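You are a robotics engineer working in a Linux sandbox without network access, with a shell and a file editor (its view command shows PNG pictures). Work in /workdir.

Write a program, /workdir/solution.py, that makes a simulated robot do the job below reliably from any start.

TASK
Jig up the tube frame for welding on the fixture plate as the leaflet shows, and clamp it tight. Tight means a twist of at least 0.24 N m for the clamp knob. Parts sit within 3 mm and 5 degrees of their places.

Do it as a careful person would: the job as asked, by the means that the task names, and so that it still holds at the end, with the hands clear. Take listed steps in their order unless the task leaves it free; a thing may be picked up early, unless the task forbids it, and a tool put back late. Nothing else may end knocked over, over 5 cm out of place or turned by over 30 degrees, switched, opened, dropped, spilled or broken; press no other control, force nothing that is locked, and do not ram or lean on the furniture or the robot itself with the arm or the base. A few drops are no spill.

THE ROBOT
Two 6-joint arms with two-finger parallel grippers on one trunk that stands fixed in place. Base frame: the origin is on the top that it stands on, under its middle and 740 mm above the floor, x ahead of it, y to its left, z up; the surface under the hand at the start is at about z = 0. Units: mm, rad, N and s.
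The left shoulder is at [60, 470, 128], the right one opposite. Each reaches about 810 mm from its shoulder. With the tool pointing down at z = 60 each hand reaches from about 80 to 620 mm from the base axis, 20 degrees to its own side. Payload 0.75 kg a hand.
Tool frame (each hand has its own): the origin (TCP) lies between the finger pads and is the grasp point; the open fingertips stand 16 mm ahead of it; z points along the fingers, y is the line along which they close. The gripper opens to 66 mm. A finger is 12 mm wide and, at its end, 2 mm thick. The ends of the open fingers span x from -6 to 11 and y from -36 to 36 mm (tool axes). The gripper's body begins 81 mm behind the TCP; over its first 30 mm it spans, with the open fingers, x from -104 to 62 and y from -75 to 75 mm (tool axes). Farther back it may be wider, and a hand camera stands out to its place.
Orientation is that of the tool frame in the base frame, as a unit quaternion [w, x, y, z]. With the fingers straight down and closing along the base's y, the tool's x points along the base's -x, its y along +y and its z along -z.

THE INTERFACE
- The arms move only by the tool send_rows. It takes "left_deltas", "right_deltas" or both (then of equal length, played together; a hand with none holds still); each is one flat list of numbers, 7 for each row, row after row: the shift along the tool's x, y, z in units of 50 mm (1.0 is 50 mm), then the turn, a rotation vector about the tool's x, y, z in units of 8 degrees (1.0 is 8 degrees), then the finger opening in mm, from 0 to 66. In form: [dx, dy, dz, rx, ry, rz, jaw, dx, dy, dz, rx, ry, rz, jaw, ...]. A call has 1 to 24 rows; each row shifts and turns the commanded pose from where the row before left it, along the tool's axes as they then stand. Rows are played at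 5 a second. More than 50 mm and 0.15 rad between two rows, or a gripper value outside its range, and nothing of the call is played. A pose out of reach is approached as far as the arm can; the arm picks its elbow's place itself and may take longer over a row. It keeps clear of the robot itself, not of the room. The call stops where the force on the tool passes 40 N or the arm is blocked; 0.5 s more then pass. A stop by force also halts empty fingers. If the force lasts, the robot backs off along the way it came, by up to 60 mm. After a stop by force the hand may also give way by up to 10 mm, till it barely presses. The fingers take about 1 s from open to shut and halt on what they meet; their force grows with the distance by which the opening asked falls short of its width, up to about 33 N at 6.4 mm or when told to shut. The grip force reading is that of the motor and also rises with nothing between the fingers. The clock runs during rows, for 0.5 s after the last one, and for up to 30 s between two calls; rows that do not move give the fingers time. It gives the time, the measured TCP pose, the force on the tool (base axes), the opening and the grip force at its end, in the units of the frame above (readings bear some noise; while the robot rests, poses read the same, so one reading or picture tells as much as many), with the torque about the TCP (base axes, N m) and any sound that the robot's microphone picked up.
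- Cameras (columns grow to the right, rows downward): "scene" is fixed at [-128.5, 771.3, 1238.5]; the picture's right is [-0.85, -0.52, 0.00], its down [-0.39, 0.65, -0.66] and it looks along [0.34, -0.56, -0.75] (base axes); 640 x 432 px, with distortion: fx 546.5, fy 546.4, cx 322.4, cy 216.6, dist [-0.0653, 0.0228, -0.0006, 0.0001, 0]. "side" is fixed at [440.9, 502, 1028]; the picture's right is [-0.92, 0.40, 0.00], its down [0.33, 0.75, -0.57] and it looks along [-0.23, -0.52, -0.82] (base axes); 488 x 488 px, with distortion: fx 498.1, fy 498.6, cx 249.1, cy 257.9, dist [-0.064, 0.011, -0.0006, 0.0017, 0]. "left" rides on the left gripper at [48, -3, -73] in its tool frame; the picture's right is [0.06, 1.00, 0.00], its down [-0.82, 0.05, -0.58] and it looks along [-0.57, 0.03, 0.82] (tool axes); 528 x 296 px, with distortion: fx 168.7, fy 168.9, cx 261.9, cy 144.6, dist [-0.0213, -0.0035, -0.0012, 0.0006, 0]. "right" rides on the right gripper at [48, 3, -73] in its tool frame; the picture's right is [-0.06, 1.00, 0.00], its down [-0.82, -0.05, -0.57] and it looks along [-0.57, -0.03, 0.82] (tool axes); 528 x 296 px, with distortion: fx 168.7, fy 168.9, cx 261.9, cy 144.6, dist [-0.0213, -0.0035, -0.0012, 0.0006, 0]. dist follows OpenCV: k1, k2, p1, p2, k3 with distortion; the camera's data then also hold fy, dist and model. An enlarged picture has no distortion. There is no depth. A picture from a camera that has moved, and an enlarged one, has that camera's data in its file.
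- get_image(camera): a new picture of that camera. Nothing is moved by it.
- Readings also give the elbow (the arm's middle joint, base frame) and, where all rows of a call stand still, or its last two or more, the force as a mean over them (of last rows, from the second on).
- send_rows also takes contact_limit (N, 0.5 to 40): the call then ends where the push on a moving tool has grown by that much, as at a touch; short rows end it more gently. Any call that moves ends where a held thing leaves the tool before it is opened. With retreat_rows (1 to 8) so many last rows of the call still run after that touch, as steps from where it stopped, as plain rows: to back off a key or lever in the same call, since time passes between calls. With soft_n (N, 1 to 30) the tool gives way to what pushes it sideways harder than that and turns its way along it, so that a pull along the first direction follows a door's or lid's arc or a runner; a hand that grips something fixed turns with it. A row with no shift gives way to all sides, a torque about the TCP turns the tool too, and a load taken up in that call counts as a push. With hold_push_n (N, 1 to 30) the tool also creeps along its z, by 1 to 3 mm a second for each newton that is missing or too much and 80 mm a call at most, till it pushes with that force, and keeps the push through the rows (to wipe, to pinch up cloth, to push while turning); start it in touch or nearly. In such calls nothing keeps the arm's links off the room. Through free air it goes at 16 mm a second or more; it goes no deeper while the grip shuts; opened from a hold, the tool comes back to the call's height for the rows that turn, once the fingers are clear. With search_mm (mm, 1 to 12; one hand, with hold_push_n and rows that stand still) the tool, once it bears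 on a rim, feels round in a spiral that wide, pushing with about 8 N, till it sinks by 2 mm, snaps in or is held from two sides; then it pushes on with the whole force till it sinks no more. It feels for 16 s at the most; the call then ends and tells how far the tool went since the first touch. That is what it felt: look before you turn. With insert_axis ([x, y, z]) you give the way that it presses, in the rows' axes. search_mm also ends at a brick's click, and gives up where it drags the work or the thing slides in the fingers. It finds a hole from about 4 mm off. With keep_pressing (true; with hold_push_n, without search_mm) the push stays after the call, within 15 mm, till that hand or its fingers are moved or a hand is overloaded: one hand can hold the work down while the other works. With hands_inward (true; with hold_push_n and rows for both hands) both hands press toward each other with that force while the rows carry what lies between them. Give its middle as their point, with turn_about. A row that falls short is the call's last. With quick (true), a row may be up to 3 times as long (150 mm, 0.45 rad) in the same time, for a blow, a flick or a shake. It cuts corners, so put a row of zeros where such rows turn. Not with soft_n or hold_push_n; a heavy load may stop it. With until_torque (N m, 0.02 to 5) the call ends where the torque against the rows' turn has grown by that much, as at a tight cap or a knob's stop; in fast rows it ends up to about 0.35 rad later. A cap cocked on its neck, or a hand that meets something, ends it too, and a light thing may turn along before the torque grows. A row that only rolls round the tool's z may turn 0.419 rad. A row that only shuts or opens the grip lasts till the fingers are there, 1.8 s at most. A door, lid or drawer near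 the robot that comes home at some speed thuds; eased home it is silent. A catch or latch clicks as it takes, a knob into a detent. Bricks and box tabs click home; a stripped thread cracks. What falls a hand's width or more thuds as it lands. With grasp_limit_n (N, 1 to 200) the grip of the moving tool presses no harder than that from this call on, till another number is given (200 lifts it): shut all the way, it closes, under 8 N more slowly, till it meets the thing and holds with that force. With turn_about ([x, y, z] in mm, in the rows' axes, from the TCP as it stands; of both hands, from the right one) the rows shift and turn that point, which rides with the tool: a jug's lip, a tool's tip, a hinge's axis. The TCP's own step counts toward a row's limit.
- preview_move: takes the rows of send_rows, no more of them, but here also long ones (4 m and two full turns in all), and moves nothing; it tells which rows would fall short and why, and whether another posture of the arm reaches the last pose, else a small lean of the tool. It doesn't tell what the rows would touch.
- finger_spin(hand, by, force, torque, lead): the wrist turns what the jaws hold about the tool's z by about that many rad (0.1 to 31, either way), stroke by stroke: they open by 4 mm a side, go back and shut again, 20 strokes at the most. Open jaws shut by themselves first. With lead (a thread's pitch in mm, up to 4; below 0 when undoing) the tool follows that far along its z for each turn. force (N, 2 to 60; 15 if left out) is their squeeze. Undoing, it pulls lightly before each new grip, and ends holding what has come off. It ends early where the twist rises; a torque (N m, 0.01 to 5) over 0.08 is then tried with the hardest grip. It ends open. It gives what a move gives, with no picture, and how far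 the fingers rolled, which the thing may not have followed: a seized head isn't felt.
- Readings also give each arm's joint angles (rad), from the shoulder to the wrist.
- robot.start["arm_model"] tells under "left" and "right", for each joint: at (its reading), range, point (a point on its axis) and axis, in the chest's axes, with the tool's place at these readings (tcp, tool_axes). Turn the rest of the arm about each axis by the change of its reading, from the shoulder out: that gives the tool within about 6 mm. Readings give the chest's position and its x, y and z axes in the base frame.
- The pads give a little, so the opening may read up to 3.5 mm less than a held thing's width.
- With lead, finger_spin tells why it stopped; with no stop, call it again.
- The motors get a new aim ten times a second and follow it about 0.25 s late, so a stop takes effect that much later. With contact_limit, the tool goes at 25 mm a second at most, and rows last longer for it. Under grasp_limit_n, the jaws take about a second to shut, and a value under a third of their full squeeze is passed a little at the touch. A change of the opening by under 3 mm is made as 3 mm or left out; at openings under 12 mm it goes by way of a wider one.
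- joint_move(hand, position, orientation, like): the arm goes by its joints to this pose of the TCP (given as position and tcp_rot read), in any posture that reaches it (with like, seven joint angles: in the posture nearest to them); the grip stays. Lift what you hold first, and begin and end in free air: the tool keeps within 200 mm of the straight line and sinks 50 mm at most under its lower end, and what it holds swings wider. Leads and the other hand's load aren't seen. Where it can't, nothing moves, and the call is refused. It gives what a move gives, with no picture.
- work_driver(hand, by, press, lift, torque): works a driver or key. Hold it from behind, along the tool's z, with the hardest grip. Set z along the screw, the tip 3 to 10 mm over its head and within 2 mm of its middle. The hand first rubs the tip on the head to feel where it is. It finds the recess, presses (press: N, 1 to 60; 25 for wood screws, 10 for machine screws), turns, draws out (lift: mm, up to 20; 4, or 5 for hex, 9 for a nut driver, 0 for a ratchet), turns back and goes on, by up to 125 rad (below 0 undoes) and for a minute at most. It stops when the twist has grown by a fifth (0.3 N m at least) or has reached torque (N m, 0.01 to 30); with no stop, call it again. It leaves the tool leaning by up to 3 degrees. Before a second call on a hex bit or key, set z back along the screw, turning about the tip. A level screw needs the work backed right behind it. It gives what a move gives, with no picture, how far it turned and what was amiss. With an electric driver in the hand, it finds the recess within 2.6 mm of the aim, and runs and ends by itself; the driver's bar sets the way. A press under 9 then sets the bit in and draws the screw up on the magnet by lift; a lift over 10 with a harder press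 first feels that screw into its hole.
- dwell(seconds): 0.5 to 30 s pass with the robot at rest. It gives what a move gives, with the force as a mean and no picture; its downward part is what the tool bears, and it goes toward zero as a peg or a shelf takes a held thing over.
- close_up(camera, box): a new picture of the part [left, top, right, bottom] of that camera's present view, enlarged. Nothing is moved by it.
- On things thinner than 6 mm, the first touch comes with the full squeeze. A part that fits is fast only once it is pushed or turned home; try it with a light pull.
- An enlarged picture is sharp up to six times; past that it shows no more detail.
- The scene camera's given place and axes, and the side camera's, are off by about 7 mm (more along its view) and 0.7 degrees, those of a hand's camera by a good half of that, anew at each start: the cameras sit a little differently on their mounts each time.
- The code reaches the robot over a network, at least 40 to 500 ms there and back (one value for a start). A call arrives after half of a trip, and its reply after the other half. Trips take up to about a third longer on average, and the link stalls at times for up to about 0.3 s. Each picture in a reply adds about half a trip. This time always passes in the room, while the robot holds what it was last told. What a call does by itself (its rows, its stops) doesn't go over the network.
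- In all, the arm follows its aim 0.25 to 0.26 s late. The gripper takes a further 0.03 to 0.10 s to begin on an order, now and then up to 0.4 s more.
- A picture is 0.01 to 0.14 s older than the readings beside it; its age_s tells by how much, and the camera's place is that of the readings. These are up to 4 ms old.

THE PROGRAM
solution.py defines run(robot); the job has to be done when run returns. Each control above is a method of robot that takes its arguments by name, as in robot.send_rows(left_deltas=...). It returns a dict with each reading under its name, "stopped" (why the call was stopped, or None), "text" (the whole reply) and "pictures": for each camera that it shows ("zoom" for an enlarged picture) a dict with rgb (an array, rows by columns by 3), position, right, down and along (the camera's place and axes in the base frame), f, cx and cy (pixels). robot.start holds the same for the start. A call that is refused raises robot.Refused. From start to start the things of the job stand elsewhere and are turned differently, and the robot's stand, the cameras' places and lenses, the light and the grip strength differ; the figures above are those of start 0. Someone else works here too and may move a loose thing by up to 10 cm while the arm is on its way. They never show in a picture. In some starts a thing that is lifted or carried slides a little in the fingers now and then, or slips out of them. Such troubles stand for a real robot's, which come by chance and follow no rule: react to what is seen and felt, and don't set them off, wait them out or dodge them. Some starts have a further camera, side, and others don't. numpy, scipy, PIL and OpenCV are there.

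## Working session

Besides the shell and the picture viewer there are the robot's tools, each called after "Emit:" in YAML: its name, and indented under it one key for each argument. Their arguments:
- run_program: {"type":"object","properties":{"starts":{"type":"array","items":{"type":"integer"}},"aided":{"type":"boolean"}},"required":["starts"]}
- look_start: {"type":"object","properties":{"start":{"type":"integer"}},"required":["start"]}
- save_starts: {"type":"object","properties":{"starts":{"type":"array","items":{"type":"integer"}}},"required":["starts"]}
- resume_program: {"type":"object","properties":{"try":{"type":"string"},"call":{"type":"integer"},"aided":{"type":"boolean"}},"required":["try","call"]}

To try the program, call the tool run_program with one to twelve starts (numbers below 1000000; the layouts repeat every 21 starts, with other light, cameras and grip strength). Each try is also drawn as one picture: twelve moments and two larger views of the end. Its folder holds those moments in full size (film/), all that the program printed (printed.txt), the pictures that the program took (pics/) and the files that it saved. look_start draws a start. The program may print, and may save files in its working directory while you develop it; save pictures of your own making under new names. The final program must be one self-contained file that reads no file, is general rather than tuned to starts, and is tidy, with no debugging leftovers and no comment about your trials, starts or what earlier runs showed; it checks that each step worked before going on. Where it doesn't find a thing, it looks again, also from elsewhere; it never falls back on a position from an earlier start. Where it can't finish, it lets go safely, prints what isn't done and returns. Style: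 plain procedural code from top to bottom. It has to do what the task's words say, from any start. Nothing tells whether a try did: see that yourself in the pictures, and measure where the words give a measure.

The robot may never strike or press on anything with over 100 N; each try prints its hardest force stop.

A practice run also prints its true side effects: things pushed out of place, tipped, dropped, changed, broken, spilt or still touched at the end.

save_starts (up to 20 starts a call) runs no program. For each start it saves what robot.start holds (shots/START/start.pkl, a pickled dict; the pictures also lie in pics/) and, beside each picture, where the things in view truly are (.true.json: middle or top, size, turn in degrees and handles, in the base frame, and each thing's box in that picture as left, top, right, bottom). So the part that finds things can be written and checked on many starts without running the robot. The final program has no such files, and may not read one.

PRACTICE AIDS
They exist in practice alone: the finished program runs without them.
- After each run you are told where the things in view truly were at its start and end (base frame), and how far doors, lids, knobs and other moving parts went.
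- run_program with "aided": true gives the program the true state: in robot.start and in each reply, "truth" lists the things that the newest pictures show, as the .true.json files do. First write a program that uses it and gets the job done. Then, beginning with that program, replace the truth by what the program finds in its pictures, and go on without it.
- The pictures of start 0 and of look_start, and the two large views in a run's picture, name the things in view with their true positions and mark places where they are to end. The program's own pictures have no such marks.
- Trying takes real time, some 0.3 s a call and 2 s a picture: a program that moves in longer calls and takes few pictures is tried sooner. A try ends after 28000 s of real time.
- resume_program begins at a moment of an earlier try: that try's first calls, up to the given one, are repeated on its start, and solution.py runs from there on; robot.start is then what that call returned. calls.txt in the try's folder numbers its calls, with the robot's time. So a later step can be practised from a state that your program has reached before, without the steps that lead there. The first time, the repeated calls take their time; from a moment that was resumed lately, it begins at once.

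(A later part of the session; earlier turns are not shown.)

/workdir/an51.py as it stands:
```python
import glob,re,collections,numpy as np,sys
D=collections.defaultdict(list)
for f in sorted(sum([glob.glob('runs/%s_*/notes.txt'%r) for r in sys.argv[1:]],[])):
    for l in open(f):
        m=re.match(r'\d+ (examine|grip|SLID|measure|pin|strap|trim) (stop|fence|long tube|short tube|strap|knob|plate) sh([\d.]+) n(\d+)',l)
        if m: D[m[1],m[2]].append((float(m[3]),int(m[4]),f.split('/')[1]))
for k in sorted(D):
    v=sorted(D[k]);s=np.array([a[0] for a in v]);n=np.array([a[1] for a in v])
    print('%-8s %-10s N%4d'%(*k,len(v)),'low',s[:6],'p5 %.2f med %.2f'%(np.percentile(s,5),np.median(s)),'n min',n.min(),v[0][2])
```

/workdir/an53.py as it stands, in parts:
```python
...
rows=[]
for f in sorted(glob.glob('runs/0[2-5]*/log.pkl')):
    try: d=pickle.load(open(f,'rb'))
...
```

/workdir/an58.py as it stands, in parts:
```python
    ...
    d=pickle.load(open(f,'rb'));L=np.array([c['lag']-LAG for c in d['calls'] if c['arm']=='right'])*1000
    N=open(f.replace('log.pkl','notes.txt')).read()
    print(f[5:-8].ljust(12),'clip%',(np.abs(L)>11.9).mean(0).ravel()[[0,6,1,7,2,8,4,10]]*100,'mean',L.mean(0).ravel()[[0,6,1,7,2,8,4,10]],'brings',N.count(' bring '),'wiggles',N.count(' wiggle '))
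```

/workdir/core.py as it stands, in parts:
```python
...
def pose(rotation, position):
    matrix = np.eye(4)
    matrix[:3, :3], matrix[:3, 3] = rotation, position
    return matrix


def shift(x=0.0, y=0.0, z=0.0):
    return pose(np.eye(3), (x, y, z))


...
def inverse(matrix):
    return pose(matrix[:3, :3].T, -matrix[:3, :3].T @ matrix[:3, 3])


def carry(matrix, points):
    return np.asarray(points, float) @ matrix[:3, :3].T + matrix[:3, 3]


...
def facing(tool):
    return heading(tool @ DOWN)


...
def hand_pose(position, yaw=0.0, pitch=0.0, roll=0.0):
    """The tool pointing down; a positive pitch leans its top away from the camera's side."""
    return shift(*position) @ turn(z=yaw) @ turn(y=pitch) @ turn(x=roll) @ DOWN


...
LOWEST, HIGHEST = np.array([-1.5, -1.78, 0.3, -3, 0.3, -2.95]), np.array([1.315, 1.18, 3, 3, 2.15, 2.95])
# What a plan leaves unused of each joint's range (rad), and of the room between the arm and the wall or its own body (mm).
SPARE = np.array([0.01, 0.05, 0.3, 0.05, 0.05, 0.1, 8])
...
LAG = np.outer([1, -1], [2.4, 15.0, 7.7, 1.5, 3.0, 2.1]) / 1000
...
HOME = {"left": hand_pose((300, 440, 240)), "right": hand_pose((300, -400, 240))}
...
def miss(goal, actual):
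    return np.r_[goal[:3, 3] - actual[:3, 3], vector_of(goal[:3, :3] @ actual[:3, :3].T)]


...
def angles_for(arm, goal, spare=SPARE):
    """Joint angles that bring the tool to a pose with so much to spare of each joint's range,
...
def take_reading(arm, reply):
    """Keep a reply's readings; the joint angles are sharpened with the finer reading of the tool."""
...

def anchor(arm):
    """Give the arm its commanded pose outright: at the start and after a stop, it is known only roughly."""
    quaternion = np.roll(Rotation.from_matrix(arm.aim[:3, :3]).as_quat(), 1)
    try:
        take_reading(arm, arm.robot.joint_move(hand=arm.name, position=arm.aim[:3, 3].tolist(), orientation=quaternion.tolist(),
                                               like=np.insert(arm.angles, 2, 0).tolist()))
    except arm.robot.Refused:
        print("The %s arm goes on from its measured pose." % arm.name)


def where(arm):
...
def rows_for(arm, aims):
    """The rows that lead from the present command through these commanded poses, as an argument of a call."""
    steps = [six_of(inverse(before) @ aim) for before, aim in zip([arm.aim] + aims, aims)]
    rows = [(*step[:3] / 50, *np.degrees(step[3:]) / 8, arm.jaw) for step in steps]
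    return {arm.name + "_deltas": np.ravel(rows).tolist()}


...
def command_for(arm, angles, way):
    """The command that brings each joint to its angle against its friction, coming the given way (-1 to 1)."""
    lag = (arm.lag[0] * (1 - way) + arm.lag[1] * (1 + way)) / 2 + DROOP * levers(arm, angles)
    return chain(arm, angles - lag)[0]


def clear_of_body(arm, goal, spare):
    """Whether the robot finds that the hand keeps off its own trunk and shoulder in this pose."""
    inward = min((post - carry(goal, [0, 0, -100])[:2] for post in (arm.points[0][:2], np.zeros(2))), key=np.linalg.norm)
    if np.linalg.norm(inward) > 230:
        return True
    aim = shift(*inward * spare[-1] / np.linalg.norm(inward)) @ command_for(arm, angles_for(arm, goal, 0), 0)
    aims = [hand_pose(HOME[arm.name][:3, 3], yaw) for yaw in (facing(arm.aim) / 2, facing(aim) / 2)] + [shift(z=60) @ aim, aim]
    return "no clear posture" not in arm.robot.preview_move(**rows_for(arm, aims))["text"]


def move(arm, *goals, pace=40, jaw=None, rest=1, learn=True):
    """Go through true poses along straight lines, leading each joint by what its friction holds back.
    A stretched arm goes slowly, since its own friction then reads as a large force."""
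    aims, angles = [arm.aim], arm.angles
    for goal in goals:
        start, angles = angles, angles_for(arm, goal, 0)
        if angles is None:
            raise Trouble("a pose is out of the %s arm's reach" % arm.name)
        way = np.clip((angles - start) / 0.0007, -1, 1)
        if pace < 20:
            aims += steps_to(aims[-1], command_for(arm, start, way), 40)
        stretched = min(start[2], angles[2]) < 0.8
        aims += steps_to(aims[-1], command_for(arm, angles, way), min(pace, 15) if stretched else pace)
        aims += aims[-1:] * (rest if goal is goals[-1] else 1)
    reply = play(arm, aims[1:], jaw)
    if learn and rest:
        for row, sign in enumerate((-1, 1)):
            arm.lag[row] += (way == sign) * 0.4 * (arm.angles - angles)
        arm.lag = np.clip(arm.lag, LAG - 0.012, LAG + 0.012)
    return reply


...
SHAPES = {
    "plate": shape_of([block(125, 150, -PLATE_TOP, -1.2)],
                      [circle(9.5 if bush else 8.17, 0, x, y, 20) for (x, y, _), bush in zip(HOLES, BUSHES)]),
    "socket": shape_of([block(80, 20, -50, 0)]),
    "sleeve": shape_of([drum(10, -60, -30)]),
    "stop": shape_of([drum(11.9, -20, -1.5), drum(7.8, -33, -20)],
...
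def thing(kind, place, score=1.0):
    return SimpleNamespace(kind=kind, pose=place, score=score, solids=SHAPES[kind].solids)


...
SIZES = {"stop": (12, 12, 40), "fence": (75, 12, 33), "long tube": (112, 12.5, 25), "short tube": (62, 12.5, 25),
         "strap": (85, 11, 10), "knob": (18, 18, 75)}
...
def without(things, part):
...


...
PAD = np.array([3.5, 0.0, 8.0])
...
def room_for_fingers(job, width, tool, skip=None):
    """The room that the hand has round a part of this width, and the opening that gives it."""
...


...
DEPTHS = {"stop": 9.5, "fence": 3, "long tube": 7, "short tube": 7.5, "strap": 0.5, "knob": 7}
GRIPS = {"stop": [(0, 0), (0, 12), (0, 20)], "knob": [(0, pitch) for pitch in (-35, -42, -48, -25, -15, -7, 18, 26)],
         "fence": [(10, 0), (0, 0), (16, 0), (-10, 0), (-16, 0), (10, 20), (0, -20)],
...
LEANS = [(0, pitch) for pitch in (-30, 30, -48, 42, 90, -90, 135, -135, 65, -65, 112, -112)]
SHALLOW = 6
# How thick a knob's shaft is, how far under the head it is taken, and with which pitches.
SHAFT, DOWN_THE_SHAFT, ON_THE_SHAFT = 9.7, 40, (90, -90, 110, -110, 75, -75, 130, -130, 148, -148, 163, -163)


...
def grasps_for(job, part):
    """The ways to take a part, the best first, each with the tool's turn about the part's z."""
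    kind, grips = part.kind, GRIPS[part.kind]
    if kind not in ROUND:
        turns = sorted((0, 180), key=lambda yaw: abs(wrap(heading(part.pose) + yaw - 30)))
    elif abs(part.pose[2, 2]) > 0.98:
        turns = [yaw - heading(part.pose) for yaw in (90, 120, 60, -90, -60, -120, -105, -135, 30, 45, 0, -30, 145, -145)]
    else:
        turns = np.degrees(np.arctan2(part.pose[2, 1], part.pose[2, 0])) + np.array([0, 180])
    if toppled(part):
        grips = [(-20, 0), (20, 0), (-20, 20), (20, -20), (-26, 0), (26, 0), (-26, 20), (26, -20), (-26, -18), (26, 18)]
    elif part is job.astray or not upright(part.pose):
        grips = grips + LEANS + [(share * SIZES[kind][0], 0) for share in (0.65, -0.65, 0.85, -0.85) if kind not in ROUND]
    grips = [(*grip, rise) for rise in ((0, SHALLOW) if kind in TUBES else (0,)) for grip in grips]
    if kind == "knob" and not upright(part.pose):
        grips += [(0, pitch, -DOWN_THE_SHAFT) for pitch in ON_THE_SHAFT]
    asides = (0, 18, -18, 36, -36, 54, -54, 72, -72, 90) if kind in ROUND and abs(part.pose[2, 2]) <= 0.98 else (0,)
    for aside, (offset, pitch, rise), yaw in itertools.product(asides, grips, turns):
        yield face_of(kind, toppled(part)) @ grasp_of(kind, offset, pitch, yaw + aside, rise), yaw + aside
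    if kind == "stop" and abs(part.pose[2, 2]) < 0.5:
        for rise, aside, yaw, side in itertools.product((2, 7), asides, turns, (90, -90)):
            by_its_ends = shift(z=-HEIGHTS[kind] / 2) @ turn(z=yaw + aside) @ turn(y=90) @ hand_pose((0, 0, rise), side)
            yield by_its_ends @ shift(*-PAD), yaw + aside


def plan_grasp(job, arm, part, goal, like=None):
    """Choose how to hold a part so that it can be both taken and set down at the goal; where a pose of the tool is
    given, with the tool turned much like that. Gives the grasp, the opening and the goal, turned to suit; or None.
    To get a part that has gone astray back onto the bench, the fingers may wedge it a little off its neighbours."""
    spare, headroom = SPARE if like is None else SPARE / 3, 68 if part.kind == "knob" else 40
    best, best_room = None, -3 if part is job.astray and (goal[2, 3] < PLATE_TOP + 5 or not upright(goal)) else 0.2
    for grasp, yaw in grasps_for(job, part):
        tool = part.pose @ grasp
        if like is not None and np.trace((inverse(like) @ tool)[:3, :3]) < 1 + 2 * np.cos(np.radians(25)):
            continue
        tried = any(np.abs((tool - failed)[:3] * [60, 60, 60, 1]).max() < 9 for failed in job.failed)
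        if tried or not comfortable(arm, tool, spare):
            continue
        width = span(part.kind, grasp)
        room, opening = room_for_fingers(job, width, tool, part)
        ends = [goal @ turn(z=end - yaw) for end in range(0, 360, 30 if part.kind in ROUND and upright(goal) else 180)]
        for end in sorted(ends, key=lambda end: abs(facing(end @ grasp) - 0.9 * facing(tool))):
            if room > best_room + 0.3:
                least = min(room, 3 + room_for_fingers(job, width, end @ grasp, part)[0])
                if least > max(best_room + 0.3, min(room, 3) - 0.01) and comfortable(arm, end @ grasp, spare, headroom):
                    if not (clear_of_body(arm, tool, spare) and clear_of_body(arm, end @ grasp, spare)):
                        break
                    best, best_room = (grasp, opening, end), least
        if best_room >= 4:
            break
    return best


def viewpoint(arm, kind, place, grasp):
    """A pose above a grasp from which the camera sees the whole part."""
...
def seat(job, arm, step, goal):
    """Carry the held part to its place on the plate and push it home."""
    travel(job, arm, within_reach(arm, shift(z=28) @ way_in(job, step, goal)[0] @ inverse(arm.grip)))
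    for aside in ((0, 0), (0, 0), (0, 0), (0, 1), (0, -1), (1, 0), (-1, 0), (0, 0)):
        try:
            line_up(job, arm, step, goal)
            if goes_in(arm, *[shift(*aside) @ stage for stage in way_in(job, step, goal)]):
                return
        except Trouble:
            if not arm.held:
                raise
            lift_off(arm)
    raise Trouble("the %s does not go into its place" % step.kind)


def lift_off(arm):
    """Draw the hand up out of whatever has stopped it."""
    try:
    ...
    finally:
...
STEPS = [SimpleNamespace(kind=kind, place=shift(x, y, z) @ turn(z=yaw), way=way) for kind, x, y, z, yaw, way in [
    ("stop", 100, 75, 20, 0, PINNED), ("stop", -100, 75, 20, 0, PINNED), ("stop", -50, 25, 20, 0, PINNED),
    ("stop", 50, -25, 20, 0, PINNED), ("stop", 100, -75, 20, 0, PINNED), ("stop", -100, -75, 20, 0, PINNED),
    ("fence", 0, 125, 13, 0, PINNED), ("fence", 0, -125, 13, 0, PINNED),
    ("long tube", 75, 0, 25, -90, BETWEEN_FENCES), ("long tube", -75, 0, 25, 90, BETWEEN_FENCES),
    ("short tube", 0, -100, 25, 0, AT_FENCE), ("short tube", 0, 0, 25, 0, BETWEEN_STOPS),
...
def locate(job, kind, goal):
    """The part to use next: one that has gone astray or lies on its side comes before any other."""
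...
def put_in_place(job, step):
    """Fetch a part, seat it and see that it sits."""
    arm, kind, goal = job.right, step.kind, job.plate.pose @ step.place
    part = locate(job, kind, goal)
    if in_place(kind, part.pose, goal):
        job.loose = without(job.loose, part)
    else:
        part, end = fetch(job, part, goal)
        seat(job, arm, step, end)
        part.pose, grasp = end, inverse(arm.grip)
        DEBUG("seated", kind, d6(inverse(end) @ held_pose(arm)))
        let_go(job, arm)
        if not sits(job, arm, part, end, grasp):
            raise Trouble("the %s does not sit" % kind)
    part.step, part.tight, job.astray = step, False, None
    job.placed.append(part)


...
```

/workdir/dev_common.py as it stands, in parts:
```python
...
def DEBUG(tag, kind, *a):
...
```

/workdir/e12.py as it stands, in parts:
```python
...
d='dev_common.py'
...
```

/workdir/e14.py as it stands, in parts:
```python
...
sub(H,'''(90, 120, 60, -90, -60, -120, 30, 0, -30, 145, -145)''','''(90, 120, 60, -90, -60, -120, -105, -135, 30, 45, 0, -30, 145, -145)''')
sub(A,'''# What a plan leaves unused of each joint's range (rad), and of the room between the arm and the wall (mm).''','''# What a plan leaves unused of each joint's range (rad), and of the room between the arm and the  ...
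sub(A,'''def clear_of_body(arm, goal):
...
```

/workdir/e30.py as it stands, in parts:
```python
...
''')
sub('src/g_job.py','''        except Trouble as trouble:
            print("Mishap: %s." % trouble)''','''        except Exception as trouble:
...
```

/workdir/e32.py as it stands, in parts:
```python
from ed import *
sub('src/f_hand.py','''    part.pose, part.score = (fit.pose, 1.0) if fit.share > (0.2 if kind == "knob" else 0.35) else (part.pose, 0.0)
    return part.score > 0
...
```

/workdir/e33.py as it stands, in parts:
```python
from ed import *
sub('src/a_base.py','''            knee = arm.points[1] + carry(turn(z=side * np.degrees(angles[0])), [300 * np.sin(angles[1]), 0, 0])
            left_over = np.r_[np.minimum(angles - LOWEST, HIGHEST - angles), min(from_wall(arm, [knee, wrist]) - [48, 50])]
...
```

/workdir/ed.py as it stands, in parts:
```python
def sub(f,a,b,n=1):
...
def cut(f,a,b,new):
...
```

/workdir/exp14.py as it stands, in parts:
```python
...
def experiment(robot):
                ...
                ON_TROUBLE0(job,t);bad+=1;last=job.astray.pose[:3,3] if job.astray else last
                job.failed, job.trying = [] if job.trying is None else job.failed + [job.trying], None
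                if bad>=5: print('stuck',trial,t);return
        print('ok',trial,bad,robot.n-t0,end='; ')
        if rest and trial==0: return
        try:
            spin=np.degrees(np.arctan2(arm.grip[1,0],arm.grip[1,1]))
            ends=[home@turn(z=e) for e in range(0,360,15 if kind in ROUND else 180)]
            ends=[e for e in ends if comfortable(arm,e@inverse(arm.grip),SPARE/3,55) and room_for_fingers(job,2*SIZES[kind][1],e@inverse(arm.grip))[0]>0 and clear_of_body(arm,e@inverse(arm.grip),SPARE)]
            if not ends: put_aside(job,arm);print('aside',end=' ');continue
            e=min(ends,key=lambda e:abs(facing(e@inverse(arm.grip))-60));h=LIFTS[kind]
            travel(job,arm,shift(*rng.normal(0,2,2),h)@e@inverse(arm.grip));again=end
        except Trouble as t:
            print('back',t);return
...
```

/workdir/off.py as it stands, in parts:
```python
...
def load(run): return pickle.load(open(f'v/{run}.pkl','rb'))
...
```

View /workdir/v/a.png

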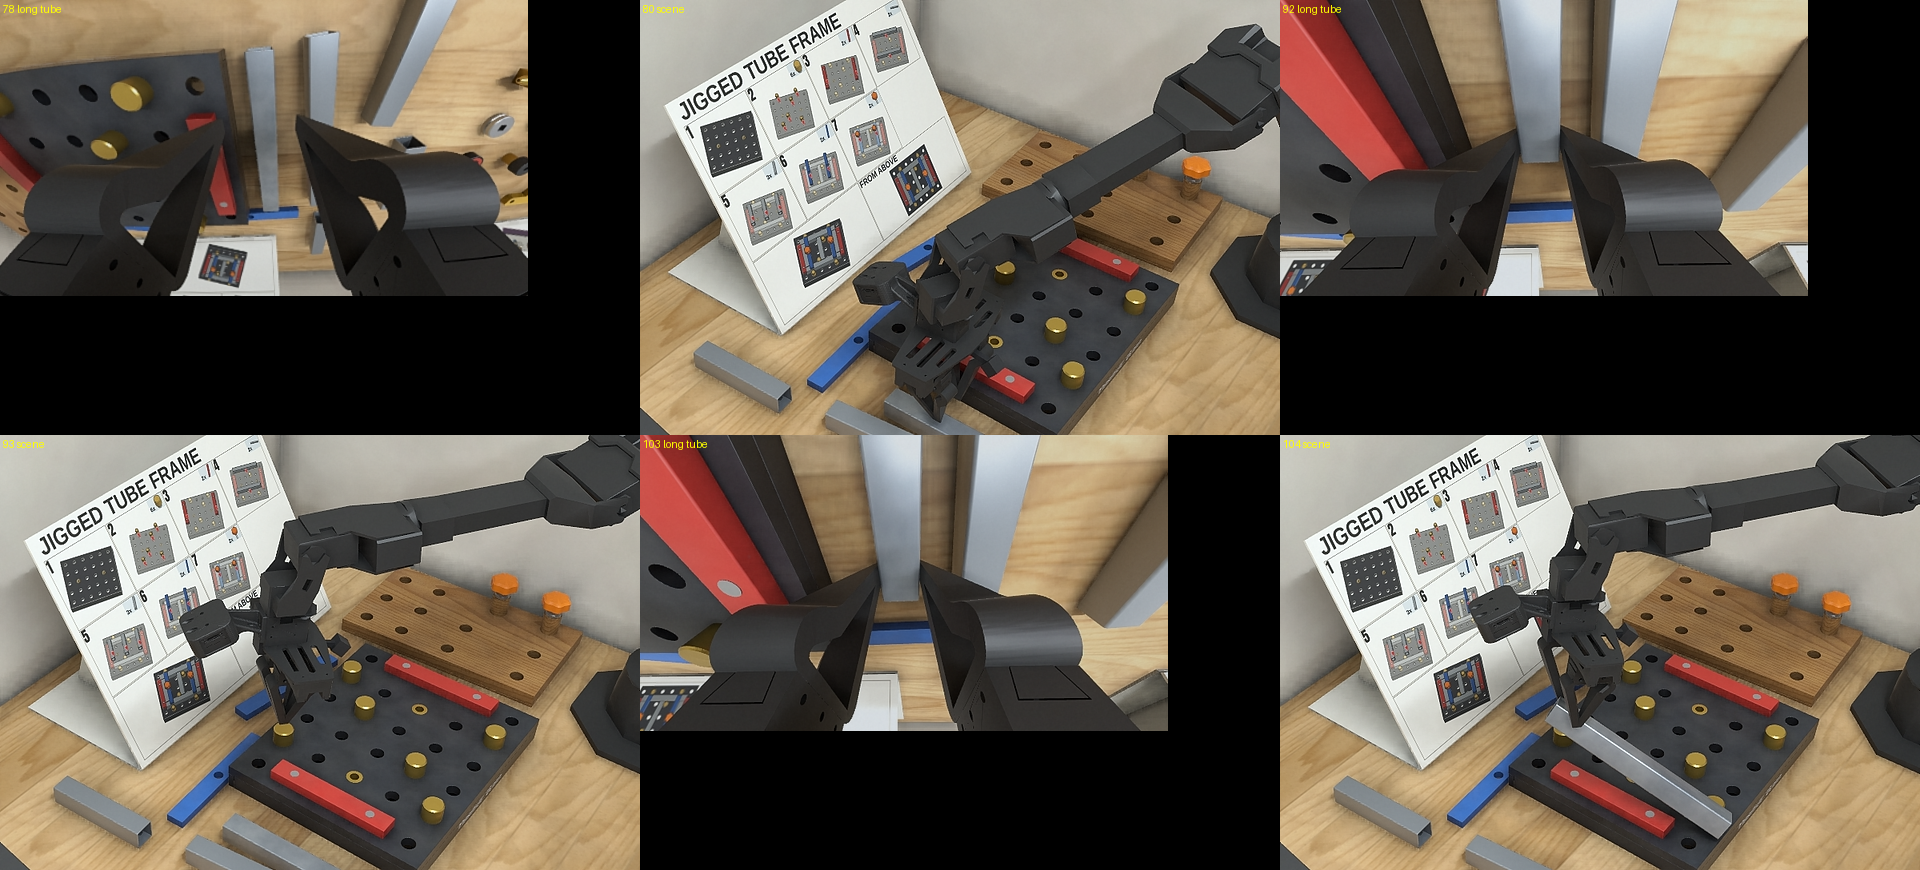

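```bash
cd /workdir
cat > an59.py <<'EOF'
import pickle,glob,re,numpy as np
from core import *
np.set_printoptions(suppress=True,linewidth=200,precision=1)
out={}
for f in sorted(glob.glob('runs/0[2-5]*/log.pkl')):
    try: N=open(f.replace('log.pkl','notes.txt')).read().split('\n');L=pickle.load(open(f,'rb'))['log']
    except Exception: continue
    last=None
    for l in N:
        m=re.match(r'\d+ (grip|SLID) (long tube|short tube|fence|strap) sh([\d.]+) n\d+ #(\d+) \[(.*?)\]',l)
        if re.match(r'\d+ grasp',l): last='g'
        elif m and last=='g':
            v=L[int(m[4])];last=(m[2],carry(inverse(v['fits'][0][1])@v['tool'],PAD)[0])
        elif m and last and last[0]==m[2]:
            out.setdefault((m[2],int(round(abs(last[1])/12)*12)),[]).append(abs(float(m[5].split()[4])));last=None
for k in sorted(out): v=np.sort(out[k]);print(k,len(v),'median %.1f'%np.median(v),v[-6:])
EOF
python3 an59.py
```

```text
('fence', 0) 1 median 0.1 [0.1]
('fence', 12) 113 median 0.1 [1.6 1.7 1.9 1.9 1.9 2.6]
('fence', 24) 2 median 0.2 [0.  0.5]
('long tube', 0) 106 median 0.1 [1.2 1.2 1.8 2.  3.9 8.3]
('long tube', 36) 5 median 0.1 [0.1 0.1 0.1 0.2 0.2]
('short tube', 0) 1 median 0.1 [0.1]
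('short tube', 12) 57 median 0.3 [1.9 2.  2.2 2.3 4.6 4.9]
('short tube', 24) 100 median 0.2 [1.3 1.3 1.3 4.1 4.2 4.7]
('strap', 0) 71 median 0.1 [0.2 0.2 0.3 0.3 0.5 2.1]
('strap', 12) 8 median 0.1 [0.1 0.1 0.1 0.2 2.6 2.8]
('strap', 24) 3 median 0.1 [0.  0.1 0.2]
('strap', 36) 10 median 0.1 [0.1 0.1 0.1 0.2 0.3 0.4]
('strap', 60) 1 median 0.0 [0.]
```

```bash
cd /workdir; grep -B1 -A4 "FAIL" runs/050_start30/notes.txt | cut -c1-140; grep -B1 -A3 "FAIL" runs/050_start14/notes.txt | cut -c1-140;  python3 an51.py 050 | grep -E "examine|measure|strap  " | cut -c1-120; python3 - <<'EOF'
import pickle,collections
for s in (14,26,27):
    job,_=pickle.load(open('/workdir/runs/050_start%d/state_00.pkl'%s,'rb'));print(s,dict(collections.Counter(p.kind for p in job.loose)))
EOF
```

```text
108 examine stop sh0.41 n41 #58
108 FAIL stop the stop is not where it was call 175
108 STATE 50 call 175
113 pin stop sh0.68 n216 #63 [471.3 -527.2 30.1] [-0.0 -0.3 57.0] -0.0
114 examine stop sh0.88 n88 #65
118 grasp stop [-0.5 0.2 -0.6 0.2 0.0 -0.0] 22.7 pitch 12 yaw 120
311 STATE 13 call 460
312 FAIL strap the strap is not where it was call 462
312 STATE 50 call 462
318 examine strap sh1.00 n364 #138
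323 grasp strap [-0.3 -0.2 -1.4 -0.2 0.1 -0.1] 22.0 pitch 0 yaw -80
SLID     strap      N   3 low [0.78 0.95 1.  ] p5 0.80 med 0.95 n min 91 050_start26
examine  fence      N  27 low [0.44 0.46 0.78 0.78 0.78 0.79] p5 0.56 med 0.83 n min 162 050_start29
examine  knob       N  23 low [0.63 0.65 0.66 0.66 0.68 0.71] p5 0.65 med 0.74 n min 81 050_start31
examine  long tube  N  25 low [0.7  0.77 0.77 0.79 0.8  0.8 ] p5 0.77 med 0.89 n min 177 050_start24
examine  short tube N  68 low [0.68 0.71 0.71 0.71 0.74 0.74] p5 0.72 med 0.86 n min 141 050_start24
examine  stop       N  76 low [0.41 0.56 0.65 0.66 0.67 0.67] p5 0.67 med 0.85 n min 41 050_start30
examine  strap      N  22 low [0.86 0.88 0.9  0.9  0.91 0.91] p5 0.88 med 0.94 n min 256 050_start15
grip     strap      N  42 low [0.88 0.96 0.96 0.98 0.98 0.98] p5 0.96 med 1.00 n min 93 050_start20
measure  fence      N  23 low [0.86 0.86 0.86 0.86 0.86 0.86] p5 0.86 med 0.87 n min 169 050_start14
measure  knob       N 147 low [0.66 0.66 0.67 0.67 0.67 0.68] p5 0.69 med 0.76 n min 77 050_start8
measure  long tube  N  26 low [0.87 0.89 0.93 0.95 0.96 0.97] p5 0.90 med 0.99 n min 151 050_start31
measure  short tube N  36 low [0.82 0.82 0.85 0.86 0.87 0.88] p5 0.84 med 0.97 n min 67 050_start14
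measure  stop       N  72 low [0.81 0.83 0.84 0.84 0.86 0.86] p5 0.85 med 0.93 n min 54 050_start27
measure  strap      N  24 low [0.85 0.86 0.87 0.87 0.88 0.93] p5 0.86 med 0.98 n min 143 050_start27
strap    knob       N  29 low [0.89 0.91 0.91 0.92 0.92 0.92] p5 0.91 med 0.98 n min 98 050_start26
14 {'short tube': 2, 'long tube': 2, 'knob': 2, 'stop': 6, 'fence': 2, 'strap': 2}
26 {'long tube': 2, 'short tube': 3, 'knob': 2, 'stop': 6, 'fence': 2, 'strap': 1}
27 {'long tube': 2, 'short tube': 2, 'knob': 2, 'stop': 6, 'fence': 2, 'strap': 2}
```

```bash
cd /workdir; cat > e34.py <<'EOF'
from ed import *
cut('src/a_base.py','def clear_of_body','def move(','''def way_of(start, angles):
    return np.clip((angles - start) / 0.0007, -1, 1)


def clear_of_body(arm, goal, margin):
    """Whether the robot finds that the hand keeps off its own trunk and shoulder as it comes down to this pose."""
    inward = min((post - carry(goal, [0, 0, -100])[:2] for post in (arm.points[0][:2], np.zeros(2))), key=np.linalg.norm)
    if np.linalg.norm(inward) > 230:
        return True
    above, angles = [angles_for(arm, shift(z=z) @ goal, -np.inf) for z in (15, 0)]
    aim = shift(*inward * margin / np.linalg.norm(inward)) @ command_for(arm, angles, way_of(above, angles))
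    aims = [hand_pose(HOME[arm.name][:3, 3], yaw) for yaw in (facing(arm.aim) / 2, facing(aim) / 2)] + [shift(z=60) @ aim, aim]
    text = arm.robot.preview_move(**rows_for(arm, aims))["text"]
    DEBUG("preview", arm.name, goal[:3, 3], "%.0f" % facing(goal), "%.1f" % margin, text[:300].replace("\\n", " "))
    return "no clear posture" not in text and "row 4: the arm would meet" not in text


''')
sub('src/a_base.py','''        way = np.clip((angles - start) / 0.0007, -1, 1)
''','''        way = way_of(start, angles)
''')
sub('src/a_base.py','LAG - 0.012, LAG + 0.012','LAG - 0.018, LAG + 0.018')
sub('src/a_base.py','''    try:
        take_reading(arm, arm.robot.joint_move(''','''    DEBUG("anchor", "from", miss(arm.read, arm.aim) * [1, 1, 1, 1000, 1000, 1000])
    try:
        take_reading(arm, arm.robot.joint_move(''')
sub('src/a_base.py','''        print("The %s arm goes on from its measured pose." % arm.name)
''','''        print("The %s arm goes on from its measured pose." % arm.name)
    DEBUG("anchor", "to", miss(arm.read, arm.aim) * [1, 1, 1, 1000, 1000, 1000])
''')
sub('src/a_base.py','''"""Give the arm its commanded pose outright: at the start and after a stop, it is known only roughly."""''',
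'''"""Give the arm its commanded pose outright, since rows only say how it changes."""''')
sub('src/f_hand.py','(-35, -42, -48, -25, -15, -7, 18, 26)','(-35, -42, -48, -25, -15, -7, 18, 26, 35, 44)')
sub('src/f_hand.py','-135, 30, 45, 0, -30, 145, -145)','-135, 30, 45, 0, -30, 145, -145, 21, 14)')
sub('src/f_hand.py','''    spare, headroom = SPARE if like is None else SPARE / 3, 68 if part.kind == "knob" else 40
''','''    spare, headroom = SPARE if like is None else SPARE / 3, 68 if part.kind == "knob" else 40
    margin = 0.5 if like is not None else 2 if part is job.astray else 5
''')
sub('src/f_hand.py','clear_of_body(arm, tool, spare) and clear_of_body(arm, end @ grasp, spare)','clear_of_body(arm, tool, margin) and clear_of_body(arm, end @ grasp, margin)')
sub('src/f_hand.py','''        room, opening = room_for_fingers(job, width, tool, part)
''','''        room, opening = room_for_fingers(job, width, tool, part)
        if abs(carry(grasp, PAD)[0]) * SIZES[part.kind][0] > DROOPS:
            room = min(room, -2)
''')
sub('src/f_hand.py','''SHALLOW = 6
''','''SHALLOW = 6
# A bar swings down in the fingers when its half length times the grip's distance from its middle is more than this.
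DROOPS = 5500
''')
sub('src/f_hand.py','''            if not arm.held:
                raise
            lift_off(arm)
''','''            if not arm.held:
                raise
        lift_off(arm)
''')
sub('src/g_job.py','''    part = locate(job, kind, goal)
    if in_place''','''    anchor(arm)
    part = locate(job, kind, goal)
    if in_place''')
sub('src/a_base.py','between the arm and the wall or its own body (mm)','between the arm and the wall (mm)')
for f in ('src/f_hand.py',): sub(f,'DROOPS','SWINGS',0)
EOF
python3 e34.py; python3 final.py; sed -i 's/clear_of_body(arm,e@inverse(arm.grip),SPARE)/clear_of_body(arm,e@inverse(arm.grip),3)/' exp14.py; printf "050_start15 16 17\n050_start29 51 8\n" > resume.txt; ./build.sh exp15.py
cat > t8.py <<'EOF'
# nominal first plans over all logged layouts: which grasps are chosen (body check by a rough model)
import pickle,sys,glob,collections,numpy as np
import core
from core import *
core.DEBUG=lambda *a:None
core.clear_of_body=lambda *a:True
seen=set()
for f in sorted(glob.glob('runs/050_*/state_00.pkl')+glob.glob('runs/03[67]_*/state_00.pkl')):
    run=f.split('/')[1];lay=int(run.split('start')[1])%21
    if lay in seen: continue
    seen.add(lay);job,n=pickle.load(open(f,'rb'));arm=job.right;out=[]
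    for t in job.loose+[job.plate]: t.solids=SHAPES[t.kind].solids
    for step in STEPS[:8]+STEPS[13:]:
        goal=job.plate.pose@step.place;parts=[p for p in job.loose if p.kind==step.kind]
        if not parts: continue
        part=min(parts,key=lambda p:np.linalg.norm(p.pose[:2,3]-goal[:2,3]));plan=plan_grasp(job,arm,part,goal)
        if plan is None: out.append(step.kind[:3]+' NONE')
        else:
            tool=part.pose@plan[0];out.append('%.0f/%.0f'%(facing(tool),np.degrees(np.arccos(-tool[2,2]))))
            for name,T in (('view',viewpoint(arm,part.kind,part.pose,plan[0])),('sits',viewpoint(arm,part.kind,plan[2],plan[0]))):
                if angles_for(arm,T) is None: out.append(name+'!')
        job.loose=without(job.loose,part);job.placed.append(thing(step.kind,goal))
    print(lay,' '.join(out),flush=True)
EOF
timeout 550 python3 t8.py
```

```text
unused ['run'] twice set()
1911 lines; longer than 130: []
10 90/0 90/0 90/0 90/0 90/0 90/0 -3/0 -3/0 75/0 -81/20 -90/35
11 90/0 90/0 90/0 90/0 90/0 90/12 0/0 0/0 -84/0 90/0 -90/35 -90/35
12 90/0 90/0 90/0 90/0 90/0 90/0 3/0 0/0 -84/20 93/0 -90/35 -90/35
13 90/0 90/0 90/0 90/0 90/0 90/0 9/0 9/0 -78/0 96/0 -90/35 -90/35
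7 90/0 90/0 90/0 90/0 90/0 90/0 3/0 0/0 -84/20 84/0 -90/35 -90/35
9 90/0 90/0 90/0 90/0 90/12 90/12 0/0 0/0 -90/0 87/0 -90/35 -90/35
16 90/0 90/0 90/0 90/0 90/0 90/0 6/0 6/0 -87/20 87/0 -90/35 -90/35
17 90/0 90/0 90/0 90/0 90/0 90/0 3/0 3/0 90/0 96/0 -90/35 -90/35
18 90/0 90/0 90/0 90/0 90/12 90/12 -3/0 0/0 -90/20 81/0 -90/35 -90/35
19 90/0 90/0 90/0 90/0 90/0 90/12 3/0 0/0 -87/20 90/0 -90/35 -90/35
0 90/0 90/0 90/0 90/0 90/12 90/12 0/0 0/0 -78/20 81/0 -90/35 -90/35
1 90/0 90/0 90/0 90/0 90/0 90/0 9/0 9/0 -81/20 96/0 -90/35 -90/35
2 90/0 90/0 90/0 90/0 90/0 90/0 0/0 0/0 -84/20 84/0 -90/35 -90/35
4 90/0 90/0 90/0 90/0 90/12 90/12 3/0 6/0 -90/20 84/0 -90/35 -90/35
14 90/0 90/0 90/0 90/0 90/12 90/12 0/0 3/0 -81/0 78/0 -90/35 -90/35
15 90/0 90/0 90/0 90/0 90/12 90/12 -3/0 -3/0 99/0 90/0 -90/35 -120/35
20 90/0 90/0 90/0 90/0 90/0 90/0 -3/0 -3/0 -90/20 93/0 -90/35 -90/35
3 90/0 90/0 90/0 90/0 90/0 90/0 3/0 3/0 -93/20 87/0 -90/35 -120/35
5 90/0 90/0 90/0 90/0 90/12 90/12 0/0 3/0 81/0 -90/35 -90/35
6 90/0 90/0 90/0 90/0 90/20 90/20 0/0 3/0 93/20 102/0 -90/35 -90/35
8 90/0 90/0 90/0 90/0 90/12 90/12 -3/0 -3/0 99/0 96/0 -90/35 -90/35
```

```bash
cd /workdir && ls && wc -l src/*.py
```

```text
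an1.py
an10.py
an11.py
an12.py
an13.py
an14.py
an15.py
an16.py
an2.py
an20.py
an21.py
an21b.py
an22.py
an23.py
an24.py
an25.py
an26.py
an27.py
an28.py
an29.py
an3.py
an30.py
an31.py
an32.py
an33.py
an34.py
an35.py
an36.py
an37.py
an38.py
an39.py
an4.py
an40.py
an41.py
an42.py
an43.py
an44.py
an45.py
an46.py
an47.py
an48.py
an49.py
an5.py
an50.py
an51.py
an52.py
an53.py
an54.py
an55.py
an56.py
an57.py
an58.py
an59.py
an6.py
an7.py
an8.py
an9.py
build.sh
cache007.py
cnt.py
core.py
dev_common.py
e1.py
e10.py
e11.py
e12.py
e13.py
e14.py
e15.py
e16.py
e17.py
e18.py
e19.py
e2.py
e20.py
e21.py
e22.py
e23.py
e24.py
e25.py
e26.py
e27.py
e28.py
e29.py
e3.py
e30.py
e31.py
e32.py
e33.py
e34.py
e4.py
e5.py
e6.py
e7.py
e8.py
e9.py
ed.py
exp10.py
exp11.py
exp12.py
exp13.py
exp14.py
exp15.py
exp16.py
exp2.py
exp3.py
exp4.py
exp5.py
exp6.py
exp7.py
exp8.py
exp9.py
exp_head.py
final.py
head.txt
lib0.py
mkset.py
off.py
pics
rep.sh
resume.txt
runs
shots
show.py
solution.py
src
src_020
src_025
src_037
src_040
src_049
start0
stitch.py
t.py
t0.py
t2.py
t3.py
t4.py
t5.py
t6.py
t7.py
t8.py
tile.py
v
vis0.py
  302 src/a_base.py
  235 src/b_vision.py
   62 src/c_parts.py
  126 src/d_calib.py
  165 src/e_spot.py
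  618 src/f_hand.py
  163 src/f_lost.py
  243 src/g_job.py
 1914 total
```

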